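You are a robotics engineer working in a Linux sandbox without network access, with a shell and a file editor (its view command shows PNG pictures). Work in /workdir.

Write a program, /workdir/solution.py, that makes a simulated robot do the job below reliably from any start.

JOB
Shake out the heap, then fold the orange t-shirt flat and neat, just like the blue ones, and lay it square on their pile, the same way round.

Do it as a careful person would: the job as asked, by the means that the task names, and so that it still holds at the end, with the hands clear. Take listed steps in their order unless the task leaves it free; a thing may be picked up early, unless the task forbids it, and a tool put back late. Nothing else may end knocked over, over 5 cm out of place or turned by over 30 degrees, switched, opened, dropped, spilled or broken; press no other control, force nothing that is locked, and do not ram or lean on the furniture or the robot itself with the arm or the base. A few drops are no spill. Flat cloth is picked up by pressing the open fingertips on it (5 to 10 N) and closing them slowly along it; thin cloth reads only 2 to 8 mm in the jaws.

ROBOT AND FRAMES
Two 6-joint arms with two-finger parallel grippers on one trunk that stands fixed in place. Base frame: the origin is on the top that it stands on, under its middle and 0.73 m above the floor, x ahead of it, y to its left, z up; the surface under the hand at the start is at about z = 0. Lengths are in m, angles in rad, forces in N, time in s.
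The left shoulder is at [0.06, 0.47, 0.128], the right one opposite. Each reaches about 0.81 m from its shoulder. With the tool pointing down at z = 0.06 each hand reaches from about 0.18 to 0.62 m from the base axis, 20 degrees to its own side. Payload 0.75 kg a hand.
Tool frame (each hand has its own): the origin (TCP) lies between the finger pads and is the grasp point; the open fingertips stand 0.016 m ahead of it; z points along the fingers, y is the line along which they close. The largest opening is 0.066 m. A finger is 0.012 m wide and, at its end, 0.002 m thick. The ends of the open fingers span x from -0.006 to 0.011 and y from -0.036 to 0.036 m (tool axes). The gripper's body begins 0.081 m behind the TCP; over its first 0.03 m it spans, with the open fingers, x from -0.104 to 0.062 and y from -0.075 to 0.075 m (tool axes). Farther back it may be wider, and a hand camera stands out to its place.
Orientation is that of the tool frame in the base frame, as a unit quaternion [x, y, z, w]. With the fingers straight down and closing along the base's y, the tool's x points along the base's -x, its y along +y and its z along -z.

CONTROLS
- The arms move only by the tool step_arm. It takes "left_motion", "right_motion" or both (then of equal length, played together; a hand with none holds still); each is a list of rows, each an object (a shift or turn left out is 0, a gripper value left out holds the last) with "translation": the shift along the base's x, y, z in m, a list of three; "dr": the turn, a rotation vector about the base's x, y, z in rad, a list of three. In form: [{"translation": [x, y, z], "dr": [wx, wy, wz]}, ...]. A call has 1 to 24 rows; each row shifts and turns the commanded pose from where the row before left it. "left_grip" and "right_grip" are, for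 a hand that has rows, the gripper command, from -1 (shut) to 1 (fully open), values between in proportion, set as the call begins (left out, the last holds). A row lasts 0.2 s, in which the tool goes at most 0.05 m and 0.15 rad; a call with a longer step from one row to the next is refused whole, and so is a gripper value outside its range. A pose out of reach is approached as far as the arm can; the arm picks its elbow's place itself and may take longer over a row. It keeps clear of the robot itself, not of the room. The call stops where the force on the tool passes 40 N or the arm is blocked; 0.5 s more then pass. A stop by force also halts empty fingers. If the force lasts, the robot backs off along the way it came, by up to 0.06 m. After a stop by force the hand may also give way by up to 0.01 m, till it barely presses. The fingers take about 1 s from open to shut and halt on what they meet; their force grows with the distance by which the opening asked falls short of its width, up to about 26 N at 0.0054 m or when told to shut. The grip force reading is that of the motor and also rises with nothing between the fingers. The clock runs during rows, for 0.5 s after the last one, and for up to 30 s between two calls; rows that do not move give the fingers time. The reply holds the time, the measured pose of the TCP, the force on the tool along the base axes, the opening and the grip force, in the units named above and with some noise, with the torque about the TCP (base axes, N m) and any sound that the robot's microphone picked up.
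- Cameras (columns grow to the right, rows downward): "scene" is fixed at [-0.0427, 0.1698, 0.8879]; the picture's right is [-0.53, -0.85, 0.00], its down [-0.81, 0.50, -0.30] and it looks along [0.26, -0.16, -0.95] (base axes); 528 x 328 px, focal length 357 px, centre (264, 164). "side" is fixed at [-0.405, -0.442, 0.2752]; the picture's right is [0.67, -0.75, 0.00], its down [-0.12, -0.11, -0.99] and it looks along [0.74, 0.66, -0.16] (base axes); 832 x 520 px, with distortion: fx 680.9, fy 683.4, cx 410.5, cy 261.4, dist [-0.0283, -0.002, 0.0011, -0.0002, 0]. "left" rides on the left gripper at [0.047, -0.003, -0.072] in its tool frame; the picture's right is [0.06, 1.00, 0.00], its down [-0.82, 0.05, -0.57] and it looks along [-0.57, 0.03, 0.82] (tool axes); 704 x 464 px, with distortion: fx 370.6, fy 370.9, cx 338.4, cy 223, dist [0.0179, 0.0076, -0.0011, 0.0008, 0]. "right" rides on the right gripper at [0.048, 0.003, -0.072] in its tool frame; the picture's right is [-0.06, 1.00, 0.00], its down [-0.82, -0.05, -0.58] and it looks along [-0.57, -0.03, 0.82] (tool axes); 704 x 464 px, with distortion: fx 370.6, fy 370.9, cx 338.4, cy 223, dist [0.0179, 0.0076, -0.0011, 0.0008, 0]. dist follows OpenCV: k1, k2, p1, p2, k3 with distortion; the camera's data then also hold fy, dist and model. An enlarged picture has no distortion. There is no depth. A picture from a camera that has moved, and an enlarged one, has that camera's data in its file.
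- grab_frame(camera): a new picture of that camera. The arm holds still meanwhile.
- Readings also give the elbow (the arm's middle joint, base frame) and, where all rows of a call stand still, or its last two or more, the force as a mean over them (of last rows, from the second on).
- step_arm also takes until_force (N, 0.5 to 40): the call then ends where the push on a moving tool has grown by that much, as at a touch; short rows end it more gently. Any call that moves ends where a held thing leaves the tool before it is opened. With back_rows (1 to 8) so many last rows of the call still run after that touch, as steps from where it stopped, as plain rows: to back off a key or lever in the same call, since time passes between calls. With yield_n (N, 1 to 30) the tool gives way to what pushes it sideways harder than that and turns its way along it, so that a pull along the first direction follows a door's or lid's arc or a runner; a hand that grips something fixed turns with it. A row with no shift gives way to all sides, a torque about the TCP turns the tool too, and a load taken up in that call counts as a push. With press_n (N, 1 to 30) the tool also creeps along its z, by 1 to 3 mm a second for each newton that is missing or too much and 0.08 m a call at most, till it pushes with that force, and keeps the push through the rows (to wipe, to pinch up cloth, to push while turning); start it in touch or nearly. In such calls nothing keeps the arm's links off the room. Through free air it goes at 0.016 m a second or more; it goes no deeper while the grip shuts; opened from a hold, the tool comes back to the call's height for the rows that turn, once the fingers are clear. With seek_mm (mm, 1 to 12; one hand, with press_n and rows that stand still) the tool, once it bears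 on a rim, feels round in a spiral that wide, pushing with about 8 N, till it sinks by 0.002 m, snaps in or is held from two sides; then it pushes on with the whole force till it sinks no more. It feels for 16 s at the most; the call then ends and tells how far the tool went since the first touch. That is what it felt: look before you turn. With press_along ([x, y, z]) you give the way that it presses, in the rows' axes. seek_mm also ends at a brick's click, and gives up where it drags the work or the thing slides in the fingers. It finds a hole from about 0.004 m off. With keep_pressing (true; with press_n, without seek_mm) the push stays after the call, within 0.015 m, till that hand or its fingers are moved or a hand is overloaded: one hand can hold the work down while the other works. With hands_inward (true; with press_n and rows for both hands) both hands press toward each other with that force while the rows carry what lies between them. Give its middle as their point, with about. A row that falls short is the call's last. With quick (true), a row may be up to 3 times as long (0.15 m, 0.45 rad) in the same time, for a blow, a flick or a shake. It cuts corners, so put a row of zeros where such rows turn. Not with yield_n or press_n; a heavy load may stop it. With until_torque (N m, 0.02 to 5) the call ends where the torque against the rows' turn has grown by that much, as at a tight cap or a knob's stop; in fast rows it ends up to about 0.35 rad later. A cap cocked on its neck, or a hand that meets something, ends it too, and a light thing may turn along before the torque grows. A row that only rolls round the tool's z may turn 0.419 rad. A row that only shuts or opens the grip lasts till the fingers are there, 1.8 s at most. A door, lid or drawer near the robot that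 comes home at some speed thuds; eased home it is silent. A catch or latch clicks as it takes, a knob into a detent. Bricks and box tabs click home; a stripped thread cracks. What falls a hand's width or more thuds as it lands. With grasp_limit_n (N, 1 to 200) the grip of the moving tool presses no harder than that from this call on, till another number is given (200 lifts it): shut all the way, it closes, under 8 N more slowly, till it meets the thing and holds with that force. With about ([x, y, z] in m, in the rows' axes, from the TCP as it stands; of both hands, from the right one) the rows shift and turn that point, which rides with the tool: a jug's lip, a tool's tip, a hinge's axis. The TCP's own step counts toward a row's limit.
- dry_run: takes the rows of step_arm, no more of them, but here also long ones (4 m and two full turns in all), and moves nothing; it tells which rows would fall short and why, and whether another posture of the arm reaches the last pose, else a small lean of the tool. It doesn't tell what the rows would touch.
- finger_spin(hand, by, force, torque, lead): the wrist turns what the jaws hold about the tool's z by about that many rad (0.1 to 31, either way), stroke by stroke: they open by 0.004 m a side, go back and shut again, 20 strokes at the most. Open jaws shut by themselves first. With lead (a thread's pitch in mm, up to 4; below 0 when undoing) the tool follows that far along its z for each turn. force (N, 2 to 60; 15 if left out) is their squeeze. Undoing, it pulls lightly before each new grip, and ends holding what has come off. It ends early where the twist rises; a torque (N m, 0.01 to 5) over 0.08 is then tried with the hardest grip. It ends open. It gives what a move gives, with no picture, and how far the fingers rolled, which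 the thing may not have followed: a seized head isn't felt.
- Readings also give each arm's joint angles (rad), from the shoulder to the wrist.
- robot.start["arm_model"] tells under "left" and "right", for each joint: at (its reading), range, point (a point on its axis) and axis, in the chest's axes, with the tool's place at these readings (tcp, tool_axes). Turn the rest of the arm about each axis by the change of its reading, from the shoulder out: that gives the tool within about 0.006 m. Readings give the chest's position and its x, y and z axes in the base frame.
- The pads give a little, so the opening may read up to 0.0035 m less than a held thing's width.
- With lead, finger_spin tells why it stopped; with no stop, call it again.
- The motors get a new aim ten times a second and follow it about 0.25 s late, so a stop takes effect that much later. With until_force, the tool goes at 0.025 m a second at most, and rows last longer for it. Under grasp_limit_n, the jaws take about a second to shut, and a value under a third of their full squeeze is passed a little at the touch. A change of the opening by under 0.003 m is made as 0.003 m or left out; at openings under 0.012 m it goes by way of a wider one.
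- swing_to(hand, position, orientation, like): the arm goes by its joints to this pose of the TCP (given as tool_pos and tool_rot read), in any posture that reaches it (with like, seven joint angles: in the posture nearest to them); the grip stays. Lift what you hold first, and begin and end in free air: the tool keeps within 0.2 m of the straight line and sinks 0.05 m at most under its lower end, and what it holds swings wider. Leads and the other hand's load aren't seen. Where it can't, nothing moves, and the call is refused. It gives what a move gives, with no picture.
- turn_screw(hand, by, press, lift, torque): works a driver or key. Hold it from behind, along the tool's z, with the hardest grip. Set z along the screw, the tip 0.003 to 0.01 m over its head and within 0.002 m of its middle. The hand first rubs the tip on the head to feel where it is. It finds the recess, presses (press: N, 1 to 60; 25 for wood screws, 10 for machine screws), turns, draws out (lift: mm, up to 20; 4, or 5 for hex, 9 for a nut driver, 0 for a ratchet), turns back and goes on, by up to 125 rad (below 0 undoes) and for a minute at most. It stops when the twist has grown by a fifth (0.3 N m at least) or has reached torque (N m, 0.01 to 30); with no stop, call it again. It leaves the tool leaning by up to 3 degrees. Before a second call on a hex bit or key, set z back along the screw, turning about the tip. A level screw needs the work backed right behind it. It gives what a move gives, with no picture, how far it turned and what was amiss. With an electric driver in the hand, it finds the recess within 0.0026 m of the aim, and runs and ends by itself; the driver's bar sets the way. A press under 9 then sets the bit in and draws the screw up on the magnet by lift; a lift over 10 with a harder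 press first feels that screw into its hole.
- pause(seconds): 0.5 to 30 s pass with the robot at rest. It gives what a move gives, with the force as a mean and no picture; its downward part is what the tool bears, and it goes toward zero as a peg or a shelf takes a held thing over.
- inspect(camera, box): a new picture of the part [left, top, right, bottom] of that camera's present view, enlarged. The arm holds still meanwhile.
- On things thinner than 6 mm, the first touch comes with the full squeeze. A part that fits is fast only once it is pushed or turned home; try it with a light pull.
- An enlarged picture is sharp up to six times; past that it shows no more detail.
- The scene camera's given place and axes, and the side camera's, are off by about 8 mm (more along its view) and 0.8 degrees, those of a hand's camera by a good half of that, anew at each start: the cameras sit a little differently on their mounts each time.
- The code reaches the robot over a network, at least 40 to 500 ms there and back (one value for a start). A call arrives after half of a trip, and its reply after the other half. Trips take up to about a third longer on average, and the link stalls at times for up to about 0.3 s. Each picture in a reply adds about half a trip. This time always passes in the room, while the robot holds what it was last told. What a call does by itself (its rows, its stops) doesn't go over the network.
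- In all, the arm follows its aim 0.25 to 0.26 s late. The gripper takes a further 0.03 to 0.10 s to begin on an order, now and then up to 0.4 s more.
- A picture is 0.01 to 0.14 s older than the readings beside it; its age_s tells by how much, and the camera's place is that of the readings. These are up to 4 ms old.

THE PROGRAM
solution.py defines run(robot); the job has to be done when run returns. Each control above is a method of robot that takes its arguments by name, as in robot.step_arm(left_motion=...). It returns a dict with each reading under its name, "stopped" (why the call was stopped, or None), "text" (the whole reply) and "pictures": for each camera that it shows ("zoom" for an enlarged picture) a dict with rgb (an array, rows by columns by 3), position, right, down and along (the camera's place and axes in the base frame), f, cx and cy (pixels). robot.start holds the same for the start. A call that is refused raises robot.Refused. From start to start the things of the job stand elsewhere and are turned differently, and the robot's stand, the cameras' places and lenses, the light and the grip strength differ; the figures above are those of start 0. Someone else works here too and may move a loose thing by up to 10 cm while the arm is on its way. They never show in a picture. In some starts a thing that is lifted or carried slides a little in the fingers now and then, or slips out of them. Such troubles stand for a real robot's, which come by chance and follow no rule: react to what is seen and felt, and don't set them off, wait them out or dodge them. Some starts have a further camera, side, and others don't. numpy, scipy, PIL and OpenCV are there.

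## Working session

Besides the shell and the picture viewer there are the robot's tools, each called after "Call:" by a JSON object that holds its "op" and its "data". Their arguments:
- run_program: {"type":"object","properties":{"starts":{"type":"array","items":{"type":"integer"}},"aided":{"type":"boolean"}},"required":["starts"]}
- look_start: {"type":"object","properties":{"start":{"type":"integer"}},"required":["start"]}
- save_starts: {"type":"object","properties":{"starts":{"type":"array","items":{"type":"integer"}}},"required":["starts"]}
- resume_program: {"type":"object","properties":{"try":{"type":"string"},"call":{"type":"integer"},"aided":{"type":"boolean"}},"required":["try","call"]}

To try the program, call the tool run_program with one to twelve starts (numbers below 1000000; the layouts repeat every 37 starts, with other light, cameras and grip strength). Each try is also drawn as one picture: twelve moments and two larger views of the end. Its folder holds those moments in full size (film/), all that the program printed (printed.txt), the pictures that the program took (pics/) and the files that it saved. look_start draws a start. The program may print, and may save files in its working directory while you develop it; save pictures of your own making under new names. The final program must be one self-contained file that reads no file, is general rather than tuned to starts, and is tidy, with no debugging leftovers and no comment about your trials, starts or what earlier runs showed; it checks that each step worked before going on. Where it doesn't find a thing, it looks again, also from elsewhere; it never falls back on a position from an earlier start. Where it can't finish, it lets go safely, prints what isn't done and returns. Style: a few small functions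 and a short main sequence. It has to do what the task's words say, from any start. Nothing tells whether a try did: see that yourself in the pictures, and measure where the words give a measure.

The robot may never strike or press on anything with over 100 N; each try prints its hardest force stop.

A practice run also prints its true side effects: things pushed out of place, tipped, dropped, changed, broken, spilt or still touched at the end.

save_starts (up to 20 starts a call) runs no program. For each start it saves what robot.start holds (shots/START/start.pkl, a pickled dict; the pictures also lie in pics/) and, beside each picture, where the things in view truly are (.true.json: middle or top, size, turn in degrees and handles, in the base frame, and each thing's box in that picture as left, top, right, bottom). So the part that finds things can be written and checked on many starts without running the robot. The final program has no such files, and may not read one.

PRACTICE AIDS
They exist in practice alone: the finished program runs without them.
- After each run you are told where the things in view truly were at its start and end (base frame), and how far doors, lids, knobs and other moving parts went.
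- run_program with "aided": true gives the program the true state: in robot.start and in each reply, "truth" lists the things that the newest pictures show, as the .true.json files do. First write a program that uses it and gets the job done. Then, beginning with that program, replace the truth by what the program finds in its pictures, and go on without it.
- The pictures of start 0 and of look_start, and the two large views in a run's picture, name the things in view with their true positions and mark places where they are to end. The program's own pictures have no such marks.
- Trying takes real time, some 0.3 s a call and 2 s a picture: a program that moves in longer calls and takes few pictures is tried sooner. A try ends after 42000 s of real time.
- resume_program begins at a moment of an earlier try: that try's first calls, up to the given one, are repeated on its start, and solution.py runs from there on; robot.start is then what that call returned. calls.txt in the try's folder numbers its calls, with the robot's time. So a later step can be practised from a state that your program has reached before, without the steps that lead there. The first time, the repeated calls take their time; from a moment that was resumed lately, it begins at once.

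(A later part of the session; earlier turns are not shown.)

```bash
cd /workdir; sed -n 420,800p dev/job.py
```

```text
        return np.array([*self.now[hand + "_tool_pos"] + TIP * ahead, yaw, *tilt])

    def tip(self, hand):
        return self.measured(hand)[:3] - at(self.offset[hand], 0)

    def holds(self, hand, least=0.0004):
        return least < self.now[hand + "_finger_gap"] < 0.025

    def pose(self, hand, xy, z, yaw=None, tilt=(0, 0)):
        tip = at(xy + self.offset[hand], z)
        return np.array([*tip, *within_reach(tip - SHOULDER[hand], yaw, tilt)])

    def withdrawn(self, hand, by):
        return moved(self.aim[hand], -by * fingers(self.aim[hand][4:]))

    def shifted(self, hand, by):
        return reachable(hand, moved(self.aim[hand], by))

    def parked(self, hand):
        return self.pose(hand, (0.29, 0.42 * SIDE[hand]), 0.18)

    def call(self, rows, ends, gap, **options):
        grips = {} if gap is None else {h + "_grip": 2 * gap / FULL_GAP - 1 for h in rows}
        self.now = self.robot.step_arm(**{h + "_motion": r for h, r in rows.items()}, **grips, **options)
        pressed = np.array(options.get("press_along", (0, 0, 0)))
        for h in ends:
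            pose = self.measured(h)
            ends[h] = moved(ends[h], ((pose - ends[h])[:3] @ pressed + 0.006) * pressed)
            sag = 0.01 if rows[h][-1]["translation"][2] < -0.01 else 0.05  # friction holds a rising arm low
            lag = np.clip(ends[h] - pose, (-0.01, -0.01, -0.01, -0.1, -0.1, -0.1), (0.01, 0.01, sag, 0.1, 0.1, 0.1))
            self.aim[h] = pose if self.now["stopped"] else pose + lag
        require(not self.now["stopped"], self.now["stopped"])
        require(all(norm((ends[h] - self.aim[h])[:2]) < 0.03 for h in ends), "an arm fell short of its aim")

    def go(self, paths, gap=None, step=0.049, **options):
        """Lead each hand through its list of poses, the hands keeping time with each other."""
        rows, poses = {h: [] for h in paths}, {h: [self.aim[h]] for h in paths}
        for i in range(max(map(len, paths.values()))):
            legs = {h: (poses[h][-1], path[min(i, len(path) - 1)]) for h, path in paths.items()}
            longest = 8 * norm([steps_between(*leg, 8) for leg in legs.values()], axis=3).max((0, 2))
            count = 1 + int(max(longest / (step, max(0.145, 3 * step))))
            for h, leg in legs.items():
                rows[h] += [{"translation": d.tolist(), "dr": w.tolist()} for d, w in zip(*steps_between(*leg, count))]
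                poses[h] += list(np.linspace(*leg, count + 1)[1:])
        if step > 0.05:
            options["quick"] = True
        for i in range(0, max(map(len, rows.values())), 24):
            self.call({h: rows[h][i:i + 24] for h in paths}, {h: poses[h][:i + 25][-1] for h in paths}, gap, **options)

    def carry(self, paths, **options):
        self.go(paths, **options)
        require(all(map(self.holds, paths)), "the cloth slipped from the fingers")

    def settle(self, poses):
        """Make up for what the soft joints have left of the way to these poses."""
        for _ in range(4):
            rest = {h: np.clip(pose - self.measured(h), -0.02, 0.02)[:3] for h, pose in poses.items()}
            if np.abs(list(rest.values())).max() < 0.004:
                break
            self.go({h: 2 * [moved(self.aim[h], rest[h])] for h in poses})

    def apart(self):
        return (self.tip("left") - self.tip("right"))[:2]

    def tauten(self):
        """Draw the hands apart until the cloth between them is taut."""
        across = heading(direction(self.apart()))
        self.go({h: [moved(self.aim[h], 0.01 * SIDE[h] * across)] for h in HANDS})
        self.go({"left": 20 * [self.aim["left"]]}, press_n=5, press_along=at(across, 0).tolist())

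    def let_go(self, hands=HANDS, gap=0.035, brush=None):
        """Open the fingers and draw them back, or on by the shift brush to wipe the held edge flat; then park."""
        paths = {}
        for h in hands:
            back = -fingers(self.aim[h][4:])
            clear = 0.04 * back if brush is None else at(brush, 0.012)
            paths[h] = [self.shifted(h, by) for by in (0.001 * back, 0.002 * back, clear / 2, clear, clear + 0.01 * back + (0, 0, 0.06))] + [self.parked(h)]
        self.go(paths, gap, 0.09)

    def picture(self, hand):
        """The hand camera's picture, with a mask of the part that is clear of the fingers."""
        pic = dict(self.robot.grab_frame(camera=hand)["pictures"][hand])
        u, v = project(pic, self.measured(hand)[:3])
        rows, columns = np.indices(pic["rgb"].shape[:2])[..., None]
        between = (5 * self.now[hand + "_finger_gap"] - 0.06) * pic["f"] + 0.3 * np.maximum(rows - v, 0)
        return {**pic, "clear": (rows < v - 0.11 * pic["f"]) | (abs(columns - u) < between)}

    def sight(self, hand, xy, cloth, colour=orange, z=0.005):
        """Match the hand camera's view of the cloth near xy with the map, and so correct that hand's offset."""
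        pic = self.picture(hand)
        found = colour(top_view(pic, z))
        known = grown(top_view(pic, z, pic["clear"]).any(2), -0.003) & (norm(GRID - xy - self.offset[hand], axis=2) < 0.08)
        if found[known].sum() < 60:
            return
        steps = np.arange(-0.04, 0.041, CELL)
        shifts = np.stack(np.meshgrid(steps, steps), -1).reshape(-1, 2)
        wrong = (sample(cloth, GRID[known][::3] - self.offset[hand] - shifts[:, None]) != found[known][::3]).mean(1)
        best = np.argmin(wrong + 30 * np.sum(shifts ** 2, 1))
        slant = (xy + self.offset[hand] - pic["position"][:2]) / (pic["position"][2] - z)
        doubt = np.clip(norm(slant) - 0.7, 0, 1) * (shifts[best] @ slant) / (slant @ slant)  # seen aslant, raised cloth seems farther off
        if wrong[best] < 0.2:
            self.offset[hand] = np.clip(self.offset[hand] + shifts[best] - doubt * slant, -0.05, 0.05)
        note("sight", hand, xy.round(3), self.offset[hand].round(3), round(wrong[best], 3))

    def over(self, hand, spot, z, back=0.0):
        xy, yaw, *tilt = spot
        pose = self.pose(hand, xy, z, yaw, *tilt)
        if reach(hand, xy + self.offset[hand]) > 0.59:  # only fingers that close across their lean both meet the table
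            level = self.pose(hand, xy, z)[3]
            pose = self.pose(hand, xy, z, level + np.pi * np.fix((pose[3] - level) / 2.2), *tilt)
        return reachable(hand, moved(pose, -back * fingers(pose[4:])))

    def hover(self, spots, gap, z=0.0):
        self.go({h: [self.over(h, s, z + up, 0.05) for up in (0.07, 0.025)] for h, s in spots.items()}, gap, 0.07)

    def press(self, paths, gap=None, step=0.049, force=6):
        self.go(paths, gap, step, press_n=force, press_along=[0, 0, -1])

    def touch(self, spots, z=0.0):
        """Press the open fingertips on each hand's (place, yaw, tilt)."""
        for slack in (0.0, 0.01):
            low = {h: z + slack + np.interp(reach(h, s[0]), (0.55, 0.72), (0.004, 0.022)) for h, s in spots.items()}
            with suppress(Setback):
                self.go({h: [self.over(h, s, low[h] + 0.03)] for h, s in spots.items()})
                return self.press({h: [self.over(h, s, low[h] + up) for up in [0.012] + 6 * [0]] for h, s in spots.items()})

    def pinch(self, spots, z=0.0):
        """Touch the spots and close the fingers; True if all hold cloth."""
        self.touch(spots, z)
        for _ in range(2):
            with suppress(Setback):
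                self.press({h: [self.withdrawn(h, 0.0004 * i) for i in range(1, 6)] for h in spots}, 0)
                break
        return all(map(self.holds, spots))

    def creep(self, goals):
        """Slide the fingertips along the table to these places."""
        for move in (partial(self.press, force=3), self.go, self.go):
            with suppress(Setback):
                return move({h: [self.shifted(h, at(xy + self.offset[h] - self.aim[h][:2], 0.002))] for h, xy in goals.items()}, step=0.0035)

    def slip_out(self, hands, z, gap):
        """Open the hands at the height z and draw their lower fingers out from under the cloth; then park."""
        self.go({h: 2 * [self.shifted(h, (0, 0, z - self.aim[h][2]))] for h in hands})
        way = (0, 0.001), (0, 0.002), (0, 0.003), (0.06, 0.025)
        self.go({h: [self.shifted(h, at(-by * heading(direction(self.aim[h][4:])), up)) for by, up in way] for h in hands}, gap, 0.02)
        self.let_go(hands, gap)

    def take(self, spots, cloth, gap=0.036, least=0.0004):
        """Pinch the cloth at each hand's spot, again where the jaws hold less than least."""
        for _ in range(3):
            self.hover(spots, gap)
            for h, (xy, *_) in spots.items():
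                self.sight(h, xy, cloth)
            self.pinch(spots)
            spots = {h: (further_in(cloth, xy, 0.004), *rest) for h, (xy, *rest) in spots.items() if not self.holds(h, least)}
            if not spots:
                return True
            self.go({h: [self.withdrawn(h, by) for by in (0.005, 0.012)] for h in spots}, gap)
        return False


# ---------------------------------------------------------------- spreading

def far_tip(table, cloth, hand, origin):
    """A spot just inside that end of the cloth which is farthest from origin."""
    points = GRID[cloth]
    points = points[table.can_pinch(hand, points)]
    require(len(points), "the shirt is out of reach")
    return further_in(cloth, points[norm(points - origin, axis=1).argmax()], 0.016)


def trail(arms, hand, x, length):
    """Let the shirt hang from one hand and draw it out on the table toward that hand's side."""
    y = min(length - 0.33, 0.06)
    way = (-0.08, 0.3), (y, length + 0.03), (y - 0.05, length - 0.05), (-0.2, 0.15), (0.2 - length if length < 0.5 else -0.33, 0.13)
    arms.carry({hand: [arms.pose(hand, (x + 0.04 * (y < -0.3), -y * SIDE[hand]), z) for y, z in way]}, step=0.07)


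def take_far_tip(arms, table, hand, origin):
    for _ in range(3):
        cloth, _ = table.look()
        spot = far_tip(table, cloth, hand, origin)
        note("tip", spot)
        require(not arms.holds(OTHER[hand]) or norm(spot - arms.tip(OTHER[hand])[:2]) > 0.25, "the shirt hangs bunched up")
        if arms.take({hand: (spot, None)}, cloth, 0.04):
            return
        arms.let_go([hand])
    raise Setback("the end of the shirt could not be picked up")


def lean_back(xy):
    """A tilt that keeps the wrist out in front while the fingertips come close to the robot."""
    return np.clip((xy[0] - 0.1) / HAND_LENGTH, -0.45, 0), 0


def shake_and_lay(arms, ends, far_end, angle):
    """Shake the shirt and draw it onto the table against the heading angle, from far_end to the hands' ends."""
    away = heading(angle)
    drops = {h: (far_end - ends[h]) @ away for h in HANDS}

    def hanging(h, ahead, above):
        return at(ends[h] + (drops[h] + ahead) * away, drops[h] + above)

    def lead(way, step):
        arms.carry({h: [arms.pose(h, p[:2], p[2], angle - SIDE[h] * np.pi / 2, lean_back(p)) for p in way(h)] for h in HANDS}, step=step)
    run_up = max(a for a in np.arange(-0.2, 0.11, 0.01) if a == -0.2 or all(norm(hanging(h, a, 0.04) - SHOULDER[h]) < 0.75 for h in HANDS))
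    lead(lambda h: [hanging(h, run_up - 0.16, 0.06)], 0.07)
    lead(lambda h: [hanging(h, run_up - 0.09 - 0.08 * (i % 2), 0.09 - 0.05 * (i % 2)) for i in range(5)], 0.13)
    lead(lambda h: [hanging(h, run_up, 0.04), hanging(h, run_up, 0.02), at(ends[h] + 0.05 * away, 0.06), at(ends[h], 0.03)], 0.049)


def put_down(arms):
    middle = (arms.tip("left") + arms.tip("right")) / 2
    arms.go({h: [moved(arms.aim[h], at(0.05 * (middle - arms.tip(h)), -0.018))] for h in HANDS})
    arms.let_go()


def loosen(arms, table, cloth, x):
    """Pick up the heap by its middle, be it on the table or on the pile, and draw it out. Returns the hand used."""
    spot = GRID.reshape(-1, 2)[np.argmax(depth_in(cloth))]
    on_table = sample(table.free, spot)
    if not on_table:
        camera = arms.robot.start["pictures"]["scene"]["position"]
        spot = spot + (camera[:2] - spot) * (PILE_TOP + 0.02) / camera[2]
    hand = "right" if on_table and reach("right", spot) < 0.7 else min(HANDS, key=lambda h: reach(h, spot))
    for z in (0.05, 0) if on_table else (0.062, 0.056):
        arms.hover({hand: (spot, None)}, 0.04, z)
        if arms.pinch({hand: (spot, None)}, z):
            break
    arms.carry({hand: [arms.shifted(hand, (0, 0, 0.22))]})
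    trail(arms, hand, x, 0.38)
    arms.let_go([hand])
    return hand


def shake_out(arms, table):
    """Go hand over hand to two far ends of the shirt, shake it between them and lay it down."""
    site, (cloth, _) = table.shaking_site, table.look()
    x = np.clip(site.middle[0] - 0.02, 0.17, 0.21)
    origin = (x, 0.4 * SIDE[loosen(arms, table, cloth, x)]) if area(cloth & table.free) < 0.05 else (-0.5, 0)
    take_far_tip(arms, table, "right", origin)
    trail(arms, "right", x, 0.53)
    take_far_tip(arms, table, "left", (x, -0.4))
    span = min(0.52, norm(arms.apart()) + 0.45 * arms.tip("right")[2])
    note("span", round(span, 3))
    shake_and_lay(arms, {h: site.point(-0.11, SIDE[h] * span / 2) for h in HANDS}, site.point(0.24, 0), site.angle)
    put_down(arms)


def open_side(table, cloth, fit, holds, hands):
    """How badly these holds on the flat shirt lie for the hands (1 is too bad), and the hands' spots."""
    d, normal = past_fold(fit, holds)
    doubled = np.sum(abs(d[:, 0]) * (sample(PATTERN, holds - 2 * d * normal + MAP_MIDDLE) > -0.01))
    buried = sum(abs(sample(depth_in(cloth), placed(fit, RIM[norm(RIM - q, axis=1) < 0.06]))).mean() for q in holds)
    spots, misses = zip(*(table.hold_near(cloth, h, p) for h, p in zip(hands, placed(fit, holds))))
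    trouble = 5 * (doubled + buried + sum(misses)) + 1.5 * max(0, max(map(reach, hands, spots)) - 0.55)
    crowded = norm(spots[0] - spots[1]) < 0.26 or SIDE[hands[0]] * (spots[0] - spots[1])[1] < -0.15
    return trouble + crowded, {h: (p, direction(q - p)) for h, p, q in zip(hands, spots, spots[::-1])}


def take_side(arms, table, site):
    """Pinch one side of the shirt; of one laid at a site, the far side. Returns the hem's hand and the holds, or None.

    Held by the shoulder it is laid flattest; by the sleeve, it is ready to be folded once it lies on its front."""
    for _ in range(3):
        cloth, view = table.look()
        if area(cloth) < 0.07:
            return None
        hidden = table.hidden(cloth, view) | (site.local(GRID)[..., 0] < -0.08 if site else False)
        (fit, cost), front_up, choices = fit_shirt(cloth, hidden, site), shows_print(view, cloth), []
        note("fit", fit.round(3).tolist(), round(cost, 2), "area", round(area(cloth), 3), "flaw", round(flaw(cloth, hidden, fit, cost)[0], 2), front_up)
        for side, hands, holds in product([SIDE[site_of(fit).hem_hand]] if site else (1, -1), (HANDS, HANDS[::-1]), (BY_SLEEVE, BY_SHOULDER)):
            trouble, spots = open_side(table, cloth, fit, holds * (side, 1), hands)
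            lands_on_front = front_up == (side == SIDE[hands[0]])
            if trouble < 1:
                note("side", side, hands[0], holds is BY_SLEEVE, lands_on_front, round(trouble, 2))
                choices.append((trouble + 0.3 * (lands_on_front != (holds is BY_SLEEVE)), spots, hands[0], holds))
        if cost > (1.9 if site else 1.25) or not choices:
            return None
        _, spots, hem_hand, holds = min(choices, key=lambda choice: choice[0])
        if arms.take(spots, cloth):
            return hem_hand, holds
        arms.let_go()
    return None


def lay_sideways(arms, site, holds, pinched, slant):
    """Shake the shirt, its held side drawn taut from the length pinched, and lay it at the site.

    By slant, the hem's hand is held higher, so that the shoulders do not roll in."""
    ends = np.array([site.point(0.02 - a, b) for a, b in holds])
    full = norm(ends[0] - ends[1])
    note("hold", holds is BY_SLEEVE, round(pinched, 3))
    ends = ends.mean(0) + np.clip(full, pinched + 0.01, pinched + 0.028) / full * (ends - ends.mean(0))
    shake_and_lay(arms, dict(zip(site.hands(), ends)), site.point(0.265, -0.128), site.angle - slant * SIDE[site.hem_hand])


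def lay_to_fold(arms, table, site, tolerance):
    """Lay the shirt, held by hem and sleeve, at the site. Returns where it lies, and whether flat on its front."""
    pinched = norm(arms.apart())
    for slant in (0.17, 0.25):
        lay_sideways(arms, site, BY_SLEEVE, pinched, slant)
        cloth, view = table.look()
        hidden = table.hidden(cloth, view) | (site.local(GRID)[..., 0] < -0.1)
        fit, cost = fit_shirt(cloth, hidden, site)
        laid, (rumpled, at_hem) = site_of(fit), flaw(cloth, hidden, fit, cost)
        astray = max(norm(laid.local(arms.tip(h)[:2]) - (0.02 - a, b)) for h, (a, b) in zip(laid.hands(), BY_SLEEVE))
        note("laid", fit.round(3).tolist(), round(cost, 2), "s", slant, "flaw", round(rumpled, 2), "astray", round(astray, 3), "print", shows_print(view, cloth), "apart", round(norm(arms.apart()), 3))
        foldable = astray < 0.075 and pinched > 0.33 - 0.02 * tolerance and not shows_print(view, cloth)
        if not foldable or rumpled < tolerance or at_hem:  # more slant only helps the shoulders
            break
    return laid, foldable and rumpled < tolerance


# ---------------------------------------------------------------- folding

def crease(table, site, sign):
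    """The line (slope and distance from the middle) of the folded edge on one side of the shirt, or None."""
    cloth, view = table.look()
    a, b = site.local(edge_points(cloth, table.hidden(cloth, view))).T
    on = (abs(sign * a - 0.11) < 0.045) & (abs(b - 0.02) < 0.19)
    return stats.theilslopes(sign * a[on], b[on], method="joint")[:2] if on.sum() > 6 and np.ptp(b[on]) > 0.08 else None


def fold_side(arms, table, site, sign, line):
    """Turn the held side of the shirt (the far one if sign is 1) over, until it creases at the distance line from the middle."""
    def pose(hand, a, b, z, turn):
        xy = site.point(sign * a, b)
        return arms.pose(hand, xy, z, site.yaw(hand), sign * max(0.19 * turn, sign * lean_back(xy)[0]) * heading(site.angle))
    ends, paths = {}, {}
    for h, held, taken_up in zip(site.hands(), BY_SLEEVE[:, 0], (0.014, 0.025)):
        a, b = site.local(arms.tip(h)[:2])
        held = min(held, abs(a) + 0.04)
        ends[h] = np.array([2 * line - held + taken_up + 0.015 * (sign < 0), b])
        paths[h] = [pose(h, np.interp(np.cos(t), (-1, 1), (ends[h][0], abs(a))), b, 0.016 + 0.6 * (held - line) * np.sin(t), t)
                    for t in np.linspace(0, np.pi, 6)[1:]]
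    arms.carry(paths, step=0.045)
    for _ in range(3):
        found = crease(table, site, sign)
        excess = {h: np.clip(np.polyval(found, 0.8 * b) - line, -0.02, 0.02) if found else 0.0 for h, (_, b) in ends.items()}
        note("crease", sign, round(line, 3), found and np.round(found, 3), {h: round(x, 3) for h, x in excess.items()})
        if max(map(abs, excess.values())) < 0.004:
            break
        ends = {h: end - (1.6 * excess[h], 0) for h, end in ends.items()}
        arms.carry({h: [pose(h, *end, z, np.pi) for z in (0.03, 0.016, 0.016)] for h, end in ends.items()})
    arms.let_go(brush=-sign * 0.035 * heading(site.angle))


def fold_far_side(arms, table, site, tolerance):
    """Fold in the second side, unless the shirt shows itself rumpled. Returns where it then lies, or None."""
    for _ in range(3):
        cloth, view = table.look()
        hidden = table.hidden(cloth, view)
        fit, cost = fit_shirt(cloth, hidden, site, HALF_WIDTH)
        site, excess = site_of(fit), fit[4] - HALF_WIDTH
        trouble, spots = open_side(table, cloth, fit, BY_SLEEVE * (SIDE[site.hem_hand], 1), site.hands())
        note("fit", fit.round(3).tolist(), round(cost, 2), "area", round(area(cloth), 3), "flaw", round(flaw(cloth, hidden, fit, cost)[0], 2), "far", round(trouble, 2))
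        if trouble > 1 or max(flaw(cloth, hidden, fit, cost)[0], abs(excess) / 0.012) > tolerance + 0.35:
            return None
        if arms.take(spots, cloth):
            fold_side(arms, table, site, 1, HALF_WIDTH - 0.4 * excess)
            return site
        arms.let_go()
    return None


def spread_and_fold_sides(arms, table):
    """Shake the shirt and turn it over until it lies flat on its front, then fold in both sides."""
    site, turns = None, 0
    for tolerance in np.linspace(0.6, 1.5, 22):
        taken = turns < 6 and take_side(arms, table, site)
        if not taken:
            site, turns = None, 0
            shake_out(arms, table)
            continue
        site, turns = table.sites[taken[0]], turns + 1
        if taken[1] is BY_SHOULDER:
            lay_sideways(arms, site, BY_SHOULDER, norm(arms.apart()), 0.03)
            put_down(arms)
            continue
```

```bash
cd /workdir; sed -n 800,1200p dev/job.py; cat dev/hook.py; cat dev/spy.py; cat dev/build
```

```text
            continue
        site, flat = lay_to_fold(arms, table, site, tolerance)
        if not flat:
            put_down(arms)
            continue
        fold_side(arms, table, site, -1, HALF_WIDTH)
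        strip = fold_far_side(arms, table, site, tolerance)
        if strip:
            return strip
    raise Setback("the shirt would not lie flat")


def slide(arms, hand, site, goal, b=0.0, z=0.0):
    """Press the open fingers on the shirt's middle line, b from the site's middle, and slide it to the goal."""
    turn, xy = goal.angle - site.angle, site.point(0, b)
    spots = {hand: (xy, direction(xy - SHOULDER[hand][:2]) - turn / 2)}
    arms.hover(spots, FULL_GAP, z)
    arms.touch(spots, z + 0.004)
    height, yaw = arms.aim[hand][2:4]
    arms.press({hand: [arms.pose(hand, goal.point(0, b), height, yaw + turn)]}, step=0.02)
    arms.let_go([hand], FULL_GAP)


def squared(cloth, site):
    """The site, turned little from the given one, of the rectangle round the cloth, and that rectangle's size."""
    points = GRID[cloth]
    site = min((site._replace(angle=site.angle + turn) for turn in np.arange(-0.78, 0.79, 0.01)),
               key=lambda s: np.ptp(np.percentile(s.local(points[::3]), (1, 99), axis=0), axis=0).prod())
    low, high = np.percentile(site.local(points), (0, 100), axis=0)
    return site._replace(middle=site.point(*(low + high) / 2)), high - low + CELL


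def corner(cloth, site, side, end, inside):
    """The spot, in the site's axes, that lies so far inside one side and one end of the cloth."""
    a, b = (site.local(GRID[cloth]) * (side, end)).T
    line = np.percentile(a[abs(np.percentile(b, 97) - 0.03 - b) < 0.015], 98) + 0.004 - inside[0]
    return np.array([line, np.percentile(b[abs(line - a) < 0.008], 99) + 0.002 - inside[1]]) * (side, end)


def edge_grip(hand, across, inward, pitch):
    """The tilt of a hand on an edge that runs along across from the right hand: inward along it, and by pitch to its left."""
    return turned(np.array([-SIDE[hand] * inward, pitch]), across)


def fold_in_half(arms, table, site):
    """Slide the hem to where both hands reach it, draw the shirt back by it, and lay it on the shoulders."""
    far, near = site.hem_hand, OTHER[site.hem_hand]
    goal = Site((0.21, -0.135 * SIDE[far]) - arms.offset[near], 0.0, far)
    slide(arms, near, site, goal, -0.13)
    cloth, _ = table.look()
    site, size = squared(cloth, goal)
    note("strip", site.middle.round(3), round(site.angle, 3), size.round(3), "fill", round(area(cloth) / size.prod(), 2))
    require(0.19 < size[0] < 0.24 and size[1] > 0.45, "the sides are not folded in neatly")
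    across, sides, inward = site.angle + np.pi * (far == "right"), {near: -1, far: 1}, {near: 0.1, far: 0.45}
    holds = {h: corner(cloth, site, side, 1, (0.024, 0.018)) for h, side in sides.items()}
    spots = {h: (site.point(*q), site.angle, edge_grip(h, across, inward[h], -0.12)) for h, q in holds.items()}
    require(arms.take(spots, cloth, 0.045, 0.0015), "the hem could not be picked up")
    starts = np.array([site.local(arms.tip(h)[:2]) for h in sides])
    wider = sum(side * (holds[h] - corner(cloth, site, side, -1, (0.032, 0.058)))[0] for h, side in sides.items())

    def lead(way):
        paths = {h: [arms.pose(h, site.point(*q[i]), z, site.angle, edge_grip(h, across, inward[h], pitch)) for q, z, pitch in way]
                 for i, h in enumerate(sides)}
        arms.carry(paths, step=0.045)
        arms.settle({h: path[-1] for h, path in paths.items()})
    lead([(starts + (0, 0.03), 0.04, 0), (starts + (0, 0.18), 0.06, -0.2)])
    starts += (0, 0.18)
    shoulder = corner(table.look()[0], site, 1, -1, (0.032, 0.058))
    way = shoulder - holds[far] - (0, 0.18)
    note("way", way.round(3), round(wider, 3))
    way = np.clip(way, (-0.05, -0.44), (0.05, -0.33))
    ends = starts[1] + way + turned(starts - starts[1], direction(way) + np.pi / 2)
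    ends[0, 0] += np.clip(wider, 0.008, 0.03)  # a slack hem lets the front come taut when the sides are gripped
    lead([(starts + part * (ends - starts), z, pitch) for part, z, pitch in ((0.2, 0.15, 0), (0.5, 0.17, 0.2), (0.78, 0.135, 0.5), (0.95, 0.07, 0.6), (1, 0.022, 0.6))])
    arms.let_go(brush=site.point(0, -0.035) - site.middle)
    return site


def side_grip(hand, middle, across, turn, dip, grip=(0, 0)):
    """The pose of a hand that has one side of the folded shirt between its fingers, the shirt turned over by turn.

    The fingertips are at grip (outward, toward the fold) from middle."""
    inward, to_fold = at(-SIDE[hand] * heading(across), 0), at(np.cos(turn) * heading(across + np.pi / 2), -np.sin(turn))
    tip, (c, s) = middle - grip[0] * inward + grip[1] * to_fold, heading(SKEW[hand])
    ahead = c * inward + s * to_fold
    tilt = np.array(within_reach(tip - SHOULDER[hand], None, (np.arccos(-ahead[2]) - dip) * heading(direction(ahead)))[1:])
    yaw = direction(tilted(-tilt).apply(SIDE[hand] * (c * to_fold - s * inward)))
    return np.array([*tip, np.unwrap([across + SIDE[hand] * (np.pi / 2 - turn), yaw])[1], *tilt])


def spot_fingers(arms, cloth):
    """Correct the hands' offsets by where the tips of their upper fingers show against the cloth."""
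    view = top_view(arms.robot.grab_frame(camera="scene")["pictures"]["scene"], 0.04)
    notches = grown(grown(largest(orange(view) & grown(cloth, 0.03)), 0.03), -0.034) & ~orange(view)
    for h in HANDS:
        ahead = heading(direction(arms.aim[h][4:]))
        tip = arms.tip(h)[:2] + 0.01 * ahead
        finger = GRID[notches & (norm(GRID - tip, axis=2) < 0.035)]
        if len(finger) > 15 and sample(depth_in(view.any(2)), tip) > 0.035:
            arms.offset[h] = arms.offset[h] + tip - finger[np.argsort(finger @ ahead)[-10:]].mean(0)
            note("finger", h, len(finger), (tip - finger[np.argsort(finger @ ahead)[-10:]].mean(0)).round(3), arms.offset[h].round(3))


def scoop(arms, cloth, edges, across, depths):
    """Slide each hand's lower finger under an edge of the folded shirt, and close on it."""
    inward, spots = {h: -SIDE[h] * heading(across) for h in HANDS}, {}
    for h in HANDS:
        _, _, _, yaw, *tilt = side_grip(h, at(edges[h], 0.02), across, 0, STEEP)
        spots[h] = edges[h] - 0.012 * inward[h], yaw, tilt
    arms.hover(spots, 0.045, 0.019)
    arms.touch(spots, 0.019)
    arms.creep({h: edges[h] + 0.032 * inward[h] for h in HANDS})
    spot_fingers(arms, cloth)
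    arms.creep({h: edges[h] + depths[h] * inward[h] for h in HANDS})
    look(arms)
    arms.go({h: 5 * [arms.aim[h]] for h in HANDS}, 0)


def take_shoulders(arms, table, site):
    """Grip all layers at both sides of the folded shirt, just short of its hem. Returns each hand's distance from the fold."""
    depths = {"left": 0.046, "right": 0.05}
    for _ in range(3):
        cloth, _ = table.look()
        site, size = squared(cloth, site)
        note("packet", site.middle.round(3), round(site.angle, 3), size.round(3), "fill", round(area(cloth) / size.prod(), 2))
        require(all(abs(size - (0.215, 0.255)) < 0.025), "the shirt is not folded to the size of the others")
        across, b = site.angle % np.pi, np.clip(2 * size[1] - 0.445, 0.065, 0.09) - size[1] / 2
        row = GRID[cloth & (abs(site.local(GRID)[..., 1] - b) < 0.01)]
        scoop(arms, cloth, {h: site.point(site.local(row[np.argmax(SIDE[h] * row @ heading(across))])[0], b) for h in HANDS}, across, depths)
        if all(arms.holds(h, ALL_LAYERS) for h in HANDS):
            drops = {h: size[1] / 2 - 0.015 - site.local(arms.tip(h)[:2])[1] for h in HANDS}
            way = (0, 0.036, STEEP), (0.015, 0.087, LEVEL)
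            arms.carry({h: [side_grip(h, at(arms.measured(h)[:2] + by * heading(across + np.pi / 2), z), across, 0, dip) for by, z, dip in way]
                        for h in HANDS}, step=0.012)
            with suppress(Setback):
                arms.tauten()
            return drops
        depths = {h: depth + 0.012 * (not arms.holds(h, ALL_LAYERS)) for h, depth in depths.items()}
        arms.slip_out(HANDS, 0.035, 0.036)
    raise Setback("the folded shirt could not be picked up")


def turn_collar_away(arms, table, site, pile):
    """Slide the folded shirt round to where each hand gets at one side, the left one clear of the pile."""
    middles = np.linspace((0.245, -0.04), (0.19, -0.18), 15)
    middle = middles[np.argmin(np.maximum(pile.local(middles + (0.14, 0.23))[:, 0], -0.16))]
    hand = OTHER[site.hem_hand]
    goal = Site(middle - arms.offset[hand], 1.78 - np.pi * (site.hem_hand == "right"), site.hem_hand)
    for _ in range(3):
        site, _ = squared(table.look()[0], site)
        if abs(site.angle - goal.angle) < 0.14:
            break
        slide(arms, hand, site, goal)
        site = goal
    return site


def lay_on_pile(arms, table, site, pile):
    """Lift the shirt by its shoulders, which turns its front up, and draw it onto the pile, the fold first."""
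    drops = take_shoulders(arms, table, turn_collar_away(arms, table, site, pile))
    arms.offset = {h: np.zeros(2) for h in HANDS}
    drop, uneven = (drops["left"] + drops["right"]) / 2, np.arcsin((drops["right"] - drops["left"]) / norm(arms.apart()))
    held, across = (arms.tip("left") + arms.tip("right"))[:2] / 2, direction(arms.apart()) - uneven
    grips = {h: (norm(arms.apart()) / 2 - 0.004) * heading(SIDE[h] * uneven) for h in HANDS}
    note("span", round(norm(arms.apart()), 3), round(drop, 3), round(uneven, 2))
    look(arms)

    def shortfall(x, y, z, *turns):
        arm = side_grip("right", (x, y, z), *turns, LEVEL, grips["right"])[:3] - SHOULDER["right"]
        return at(arm, 0) * max(0, 1 - FARTHEST / norm(arm))

    def both(*way):
        return [side_grip(h, way[:3] - shortfall(*way), *way[3:], LEVEL, grips[h]) for h in HANDS]

    def lead(way):
        paths = dict(zip(HANDS, zip(*(both(*w) for w in way))))
        for rest in (0, -1, -1):  # a stretched arm may cut a move short
            with suppress(Setback):
                arms.carry({h: path[rest:] for h, path in paths.items()}, step=0.04)
                return {h: path[-1] for h, path in paths.items()}
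            require(all(map(arms.holds, HANDS)), "the folded shirt slipped from the fingers")
        raise Setback("the arms did not get to the pile")

    def rising(b, z, angle, turn):
        return [*held + b * heading(across + np.pi / 2), z, angle, turn]

    def landing(ahead, up, turn, swing=0.0):
        return [*pile.point(0, 0.12 + (ahead - 1) * drop), PILE_TOP + up * drop, pile.angle + 0.03 + swing, turn]
    end = landing(0, 0.22, np.pi)
    short = norm(shortfall(*end))  # the left hand makes up for it alone, which swings the shirt back
    swing = 2.5 * short * (short > 0.015)
    note("short", round(short, 3))
    lead([rising(0.01, 0.13, across, 0.6), rising(0.03, 0.2, min(across, 1.7), 1.25), rising(0, 0.1 + drop, 1.45, 1.7)])
    look(arms)
    arms.settle(lead(np.linspace(rising(0, 0.1 + drop, 1.45, 1.7), landing(1.1, 1.2, 1.9), 5)[1:]))
    arms.settle(lead([landing(1.08, 0.95, 2), landing(0.6, 0.7, 2.4, swing / 2), landing(0.2, 0.45, 2.9, swing), landing(0, 0.22, np.pi, swing)]))
    look(arms)
    if swing:
        arms.slip_out(["right"], PILE_TOP + 0.058, RELEASE)
        pose = side_grip("left", end[:3], *end[3:], LEVEL, grips["left"])
        arms.carry({"left": [moved(pose, (0, 0, 0.01))]}, step=0.01)
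        arms.settle({"left": pose})
        look(arms)
    arms.slip_out(["left"] if swing else HANDS, PILE_TOP + 0.058, RELEASE)


def survey(arms, xy, z):
    """The left hand's view from above xy, as a map of the plane at height z."""
    yaw = direction(xy - SHOULDER["left"][:2]) + WRIST_ROLL  # rolled over and leaning out, its camera looks straight down
    pose = arms.pose("left", xy - arms.offset["left"] + 0.04 * heading(yaw), 0.42, yaw, -0.76 * heading(yaw))
    arms.go({"left": 2 * [pose]}, FULL_GAP, 0.1)
    return top_view(arms.robot.grab_frame(camera="left")["pictures"]["left"], z)


def bulk(patch, like):
    """The site and size of a folded shirt, leaving aside what sticks out."""
    site, _ = squared(patch, like)
    low, high = np.percentile(site.local(GRID[patch]), (4, 96), axis=0)
    return site._replace(middle=site.point(*(low + high) / 2)), (high - low) / 0.92


def pile_from_above(arms):
    """The site of the top blue shirt in the left hand's view, the fold taking the place of the hem."""
    for angle in (-0.5, 0.1, -1.1):
        xy = SHOULDER["left"][:2] + 0.53 * heading(angle)
        for _ in range(4):
            view = survey(arms, xy, PILE_TOP - 0.005)
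            top = largest(blue(view))
            if area(top) < 0.008:
                break
            seen, size = bulk(top, Site(xy, 0.0, "right"))
            note("blue", seen.middle.round(3), size.round(3))
            if norm(seen.middle - xy) < 0.015 and 0.03 < area(top) < 0.07:
                seams = ndimage.gaussian_gradient_magnitude(np.log(channels(view)[2] + 1), 1.5)
                ways = [seen._replace(angle=seen.angle + turn * np.pi / 2) for turn in (-1, 0, 1, 2)]
                note("collar", [round(100 * seams[norm(GRID - way.point(0, -0.055), axis=2) < 0.03].mean(), 2) for way in ways])
                return max(ways, key=lambda way: seams[norm(GRID - way.point(0, -0.055), axis=2) < 0.03].mean())
            xy = seen.middle
    raise Setback("the blue pile was not found")


def find_pile(arms):
    """The pile's site as it is seen from above, and as measured from close by."""
    kept, arms.offset["left"] = arms.offset["left"], np.zeros(2)
    seen = pile = pile_from_above(arms)
    top = filled(np.array([pile.point(*q) for q in np.vstack([FOLDED, FOLDED[::-1] * (-1, 1)])]))
    corners = []
    for q, turn, z in (FOLDED[3], -0.8, 0.1), (FOLDED[3], -0.8, 0.055), (FOLDED[1], 0.3, 0.055):
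        xy, yaw = pile.point(*q), pile.angle + turn
        arms.go({"left": [arms.pose("left", xy - (0.02 + 0.5 * z) * heading(yaw), PILE_TOP + up, yaw) for up in (0.13, z)]}, step=0.07)
        arms.sight("left", xy, top, blue, PILE_TOP - 0.005)
        corners.append(xy + arms.offset["left"])
    arms.go({"left": [arms.shifted("left", (0, 0, 0.06)), arms.parked("left")]}, step=0.09)
    arms.offset["left"] = kept
    pile = pile._replace(angle=pile.angle + direction((pile.local(corners[1]) - pile.local(corners[2]))[::-1]) - direction((FOLDED[3] - FOLDED[1])[::-1]))
    pile = pile._replace(middle=pile.middle + corners[1] - pile.point(*FOLDED[3]))
    note("pile", pile.middle.round(3), round(np.degrees(pile.angle), 1), "seen", seen.middle.round(3), round(seen.angle, 3))
    return seen, pile


def square_up(arms, seen, pile):
    """Slide the shirt square onto the pile, and make sure from above that it lies neatly."""
    for slides_left in (2, 1, 0):
        view = survey(arms, seen.middle, PILE_TOP + 0.015)
        arms.go({"left": [arms.parked("left")]}, step=0.1)
        cloth = grown(grown(largest(orange(view)), 0.06), -0.06)  # with the print, which may show pale
        require(area(cloth) > 0.03, "the shirt does not cover the pile")
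        site, size = bulk(cloth, seen)
        shift, turn = site.middle - seen.middle, site.angle - seen.angle
        sticks_out = np.max(abs(site.local(GRID[cloth])) - size / 2)
        note("result", seen.local(site.middle).round(3), round(turn, 3), size.round(3), "out", round(sticks_out, 3), "fill", round(area(cloth) / size.prod(), 2), "blue", round(area(largest(blue(view))), 4), shows_print(view, cloth))
        look(arms)
        if not slides_left or norm(shift) + 0.12 * abs(turn) < SQUARE:
            break
        beyond = shift * (0.4 + 0.016 / max(norm(shift), 0.008))  # the arm and the layers both give
        slide(arms, "left", Site(pile.middle + shift, pile.angle + turn, "right"), Site(pile.middle - beyond, pile.angle - turn, "right"), z=PILE_TOP + 0.006)
    require(shows_print(view, cloth) and sticks_out < 0.018 and area(cloth) > 0.9 * size.prod() and all(abs(size - PILE_SIZE) < 0.022),
            "the shirt on the pile is not neat")
    require(all(abs(seen.local(site.middle)) + abs(size - PILE_SIZE) / 2 + 0.05 * abs(turn) < 0.023) and area(largest(blue(view))) < 0.009,
            "the shirt is not square on the pile")


SQUARE = 0.012
RELEASE = 0.026


def look(arms): pass


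def start_over(arms):
    """Bring what the hands still hold to the middle of the table, and let go."""
    for holding in (False, True):
        hands = [h for h in HANDS if arms.holds(h) == holding]
        with suppress(Setback):
            if hands and holding:
                arms.go({h: [arms.shifted(h, (0, 0, max(0, 0.3 - arms.aim[h][2])))] + [arms.pose(h, (0.22, 0.1 * SIDE[h]), z) for z in (0.4, 0.12)] for h in hands})
        with suppress(Setback):
            if hands:
                arms.let_go(hands)


def run(robot):
    arms, table = Arms(robot), None
    with suppress(Setback):
        arms.go({h: [arms.pose(h, (0.3, 0.52 * SIDE[h]), 0.24)] for h in HANDS})
    for _ in range(15):
        try:
            table = table or Table(arms)
            site = fold_in_half(arms, table, spread_and_fold_sides(arms, table))
            seen, pile = find_pile(arms)
            lay_on_pile(arms, table, site, pile)
            square_up(arms, seen, pile)
            return print("Done: the orange shirt lies folded on the pile.")
        except (Setback, robot.Refused) as setback:
            print("Setback:", setback)
            note("SETBACK", setback)
            start_over(arms)
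        if arms.now["time_s"] > 1600:
            break
    print("Not done: the orange shirt does not lie neatly folded on the pile.")


# ---- development wrapper
import traceback
_run=run
def run(robot):
    global note,look,take_side,square_up,RELEASE,SQUARE
    robot=Spy(robot,limit=WALL); note=robot.note
    look=lambda a:[robot.grab_frame(camera=c) for c in("side","scene") if c in robot.start["pictures"]]
    ts,sq=take_side,square_up; SQUARE=0.014
    RELEASE=(0.02,0.03)[int(robot.start['left_tool_pos'][0]*1e4)%2]; note('RELEASE',RELEASE)
    def take_side(*a):
        if time.time()-robot.t0>WALL-2000: raise TimeoutError
        return ts(*a)
    def square_up(*a):
        global RELEASE
        try: sq(*a); note('ACCEPTED')
        except Setback as e:
            if time.time()-robot.t0>WALL-3300: note('REJECTED',e); raise TimeoutError
            raise
        finally: RELEASE=round(0.05-RELEASE,3)
        require(time.time()-robot.t0>WALL-3300,'trying the redo')
    try: _run(robot); look(None)
    except Exception: note('EXC',traceback.format_exc()[-400:])
"""Development wrapper: logs each call to log.txt instead of printing."""
import time, json, numpy as np
class Spy:
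    def __init__(s, robot, limit=1e9):
        s.limit=limit
        s.r=robot; s.start=robot.start; s.Refused=robot.Refused; s.f=open('log.txt','w',buffering=1); s.n=0; s.t0=time.time(); s.truth=None; s.last=robot.start
        s.see(robot.start)
    def see(s,r):
        for t in r.get('truth') or []:
            if 'orange' in t['name']:
                s.truth=t; s.note('   TRUTH',json.dumps({k:t[k] for k in t if k not in('name','box')}))
            if 'blue' in t['name'] and t['centre'][2]>0.035 and (t['centre'],t['yaw'])!=s.__dict__.get('blue'):
                s.blue=t['centre'],t['yaw']; s.note('   BLUE',json.dumps(s.blue))
    def note(s,*a): print(*a,file=s.f)
    def __getattr__(s,name):
        fn=getattr(s.r,name)
        def w(**k):
            if time.time()-s.t0>s.limit and name=='step_arm': raise TimeoutError
            r=fn(**k); s.n+=1
            d={a:(len(b) if a.endswith('motion') else (round(b,2) if isinstance(b,float) else b)) for a,b in k.items() if a!='press_along'}
            m=f"{s.n} {name} {' '.join(f'{a}={b}' for a,b in d.items())} w={time.time()-s.t0:.0f}".replace('_motion','')
            if 'left_tool_pos' in r:
                s.last=r; m+=f" t={r['time_s']}"
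                for h in ('left','right'):
                    if h+'_motion' in k: m+=f" {h[0].upper()}{r[h+'_tool_pos']} F{r[h+'_ft_force']} q={r[h+'_joint angles'][6]:.1f} n={r[h+'_gripper_force']:.0f} g={r[h+'_finger_gap']}"
                x=[l for l in r['text'].split('\n') if not l.startswith(('left_','right_','chest','time_s','stops so')) and 'joints allow' not in l]
                if x: m+=' !! '+' | '.join(x)[:260]
            s.note(m); s.see(r); return r
        return w
#!/bin/bash
cd /workdir; (cat dev/job.py; echo; tail -n +2 dev/spy.py; echo "WALL=$1"; cat dev/hook.py) > solution.py
```

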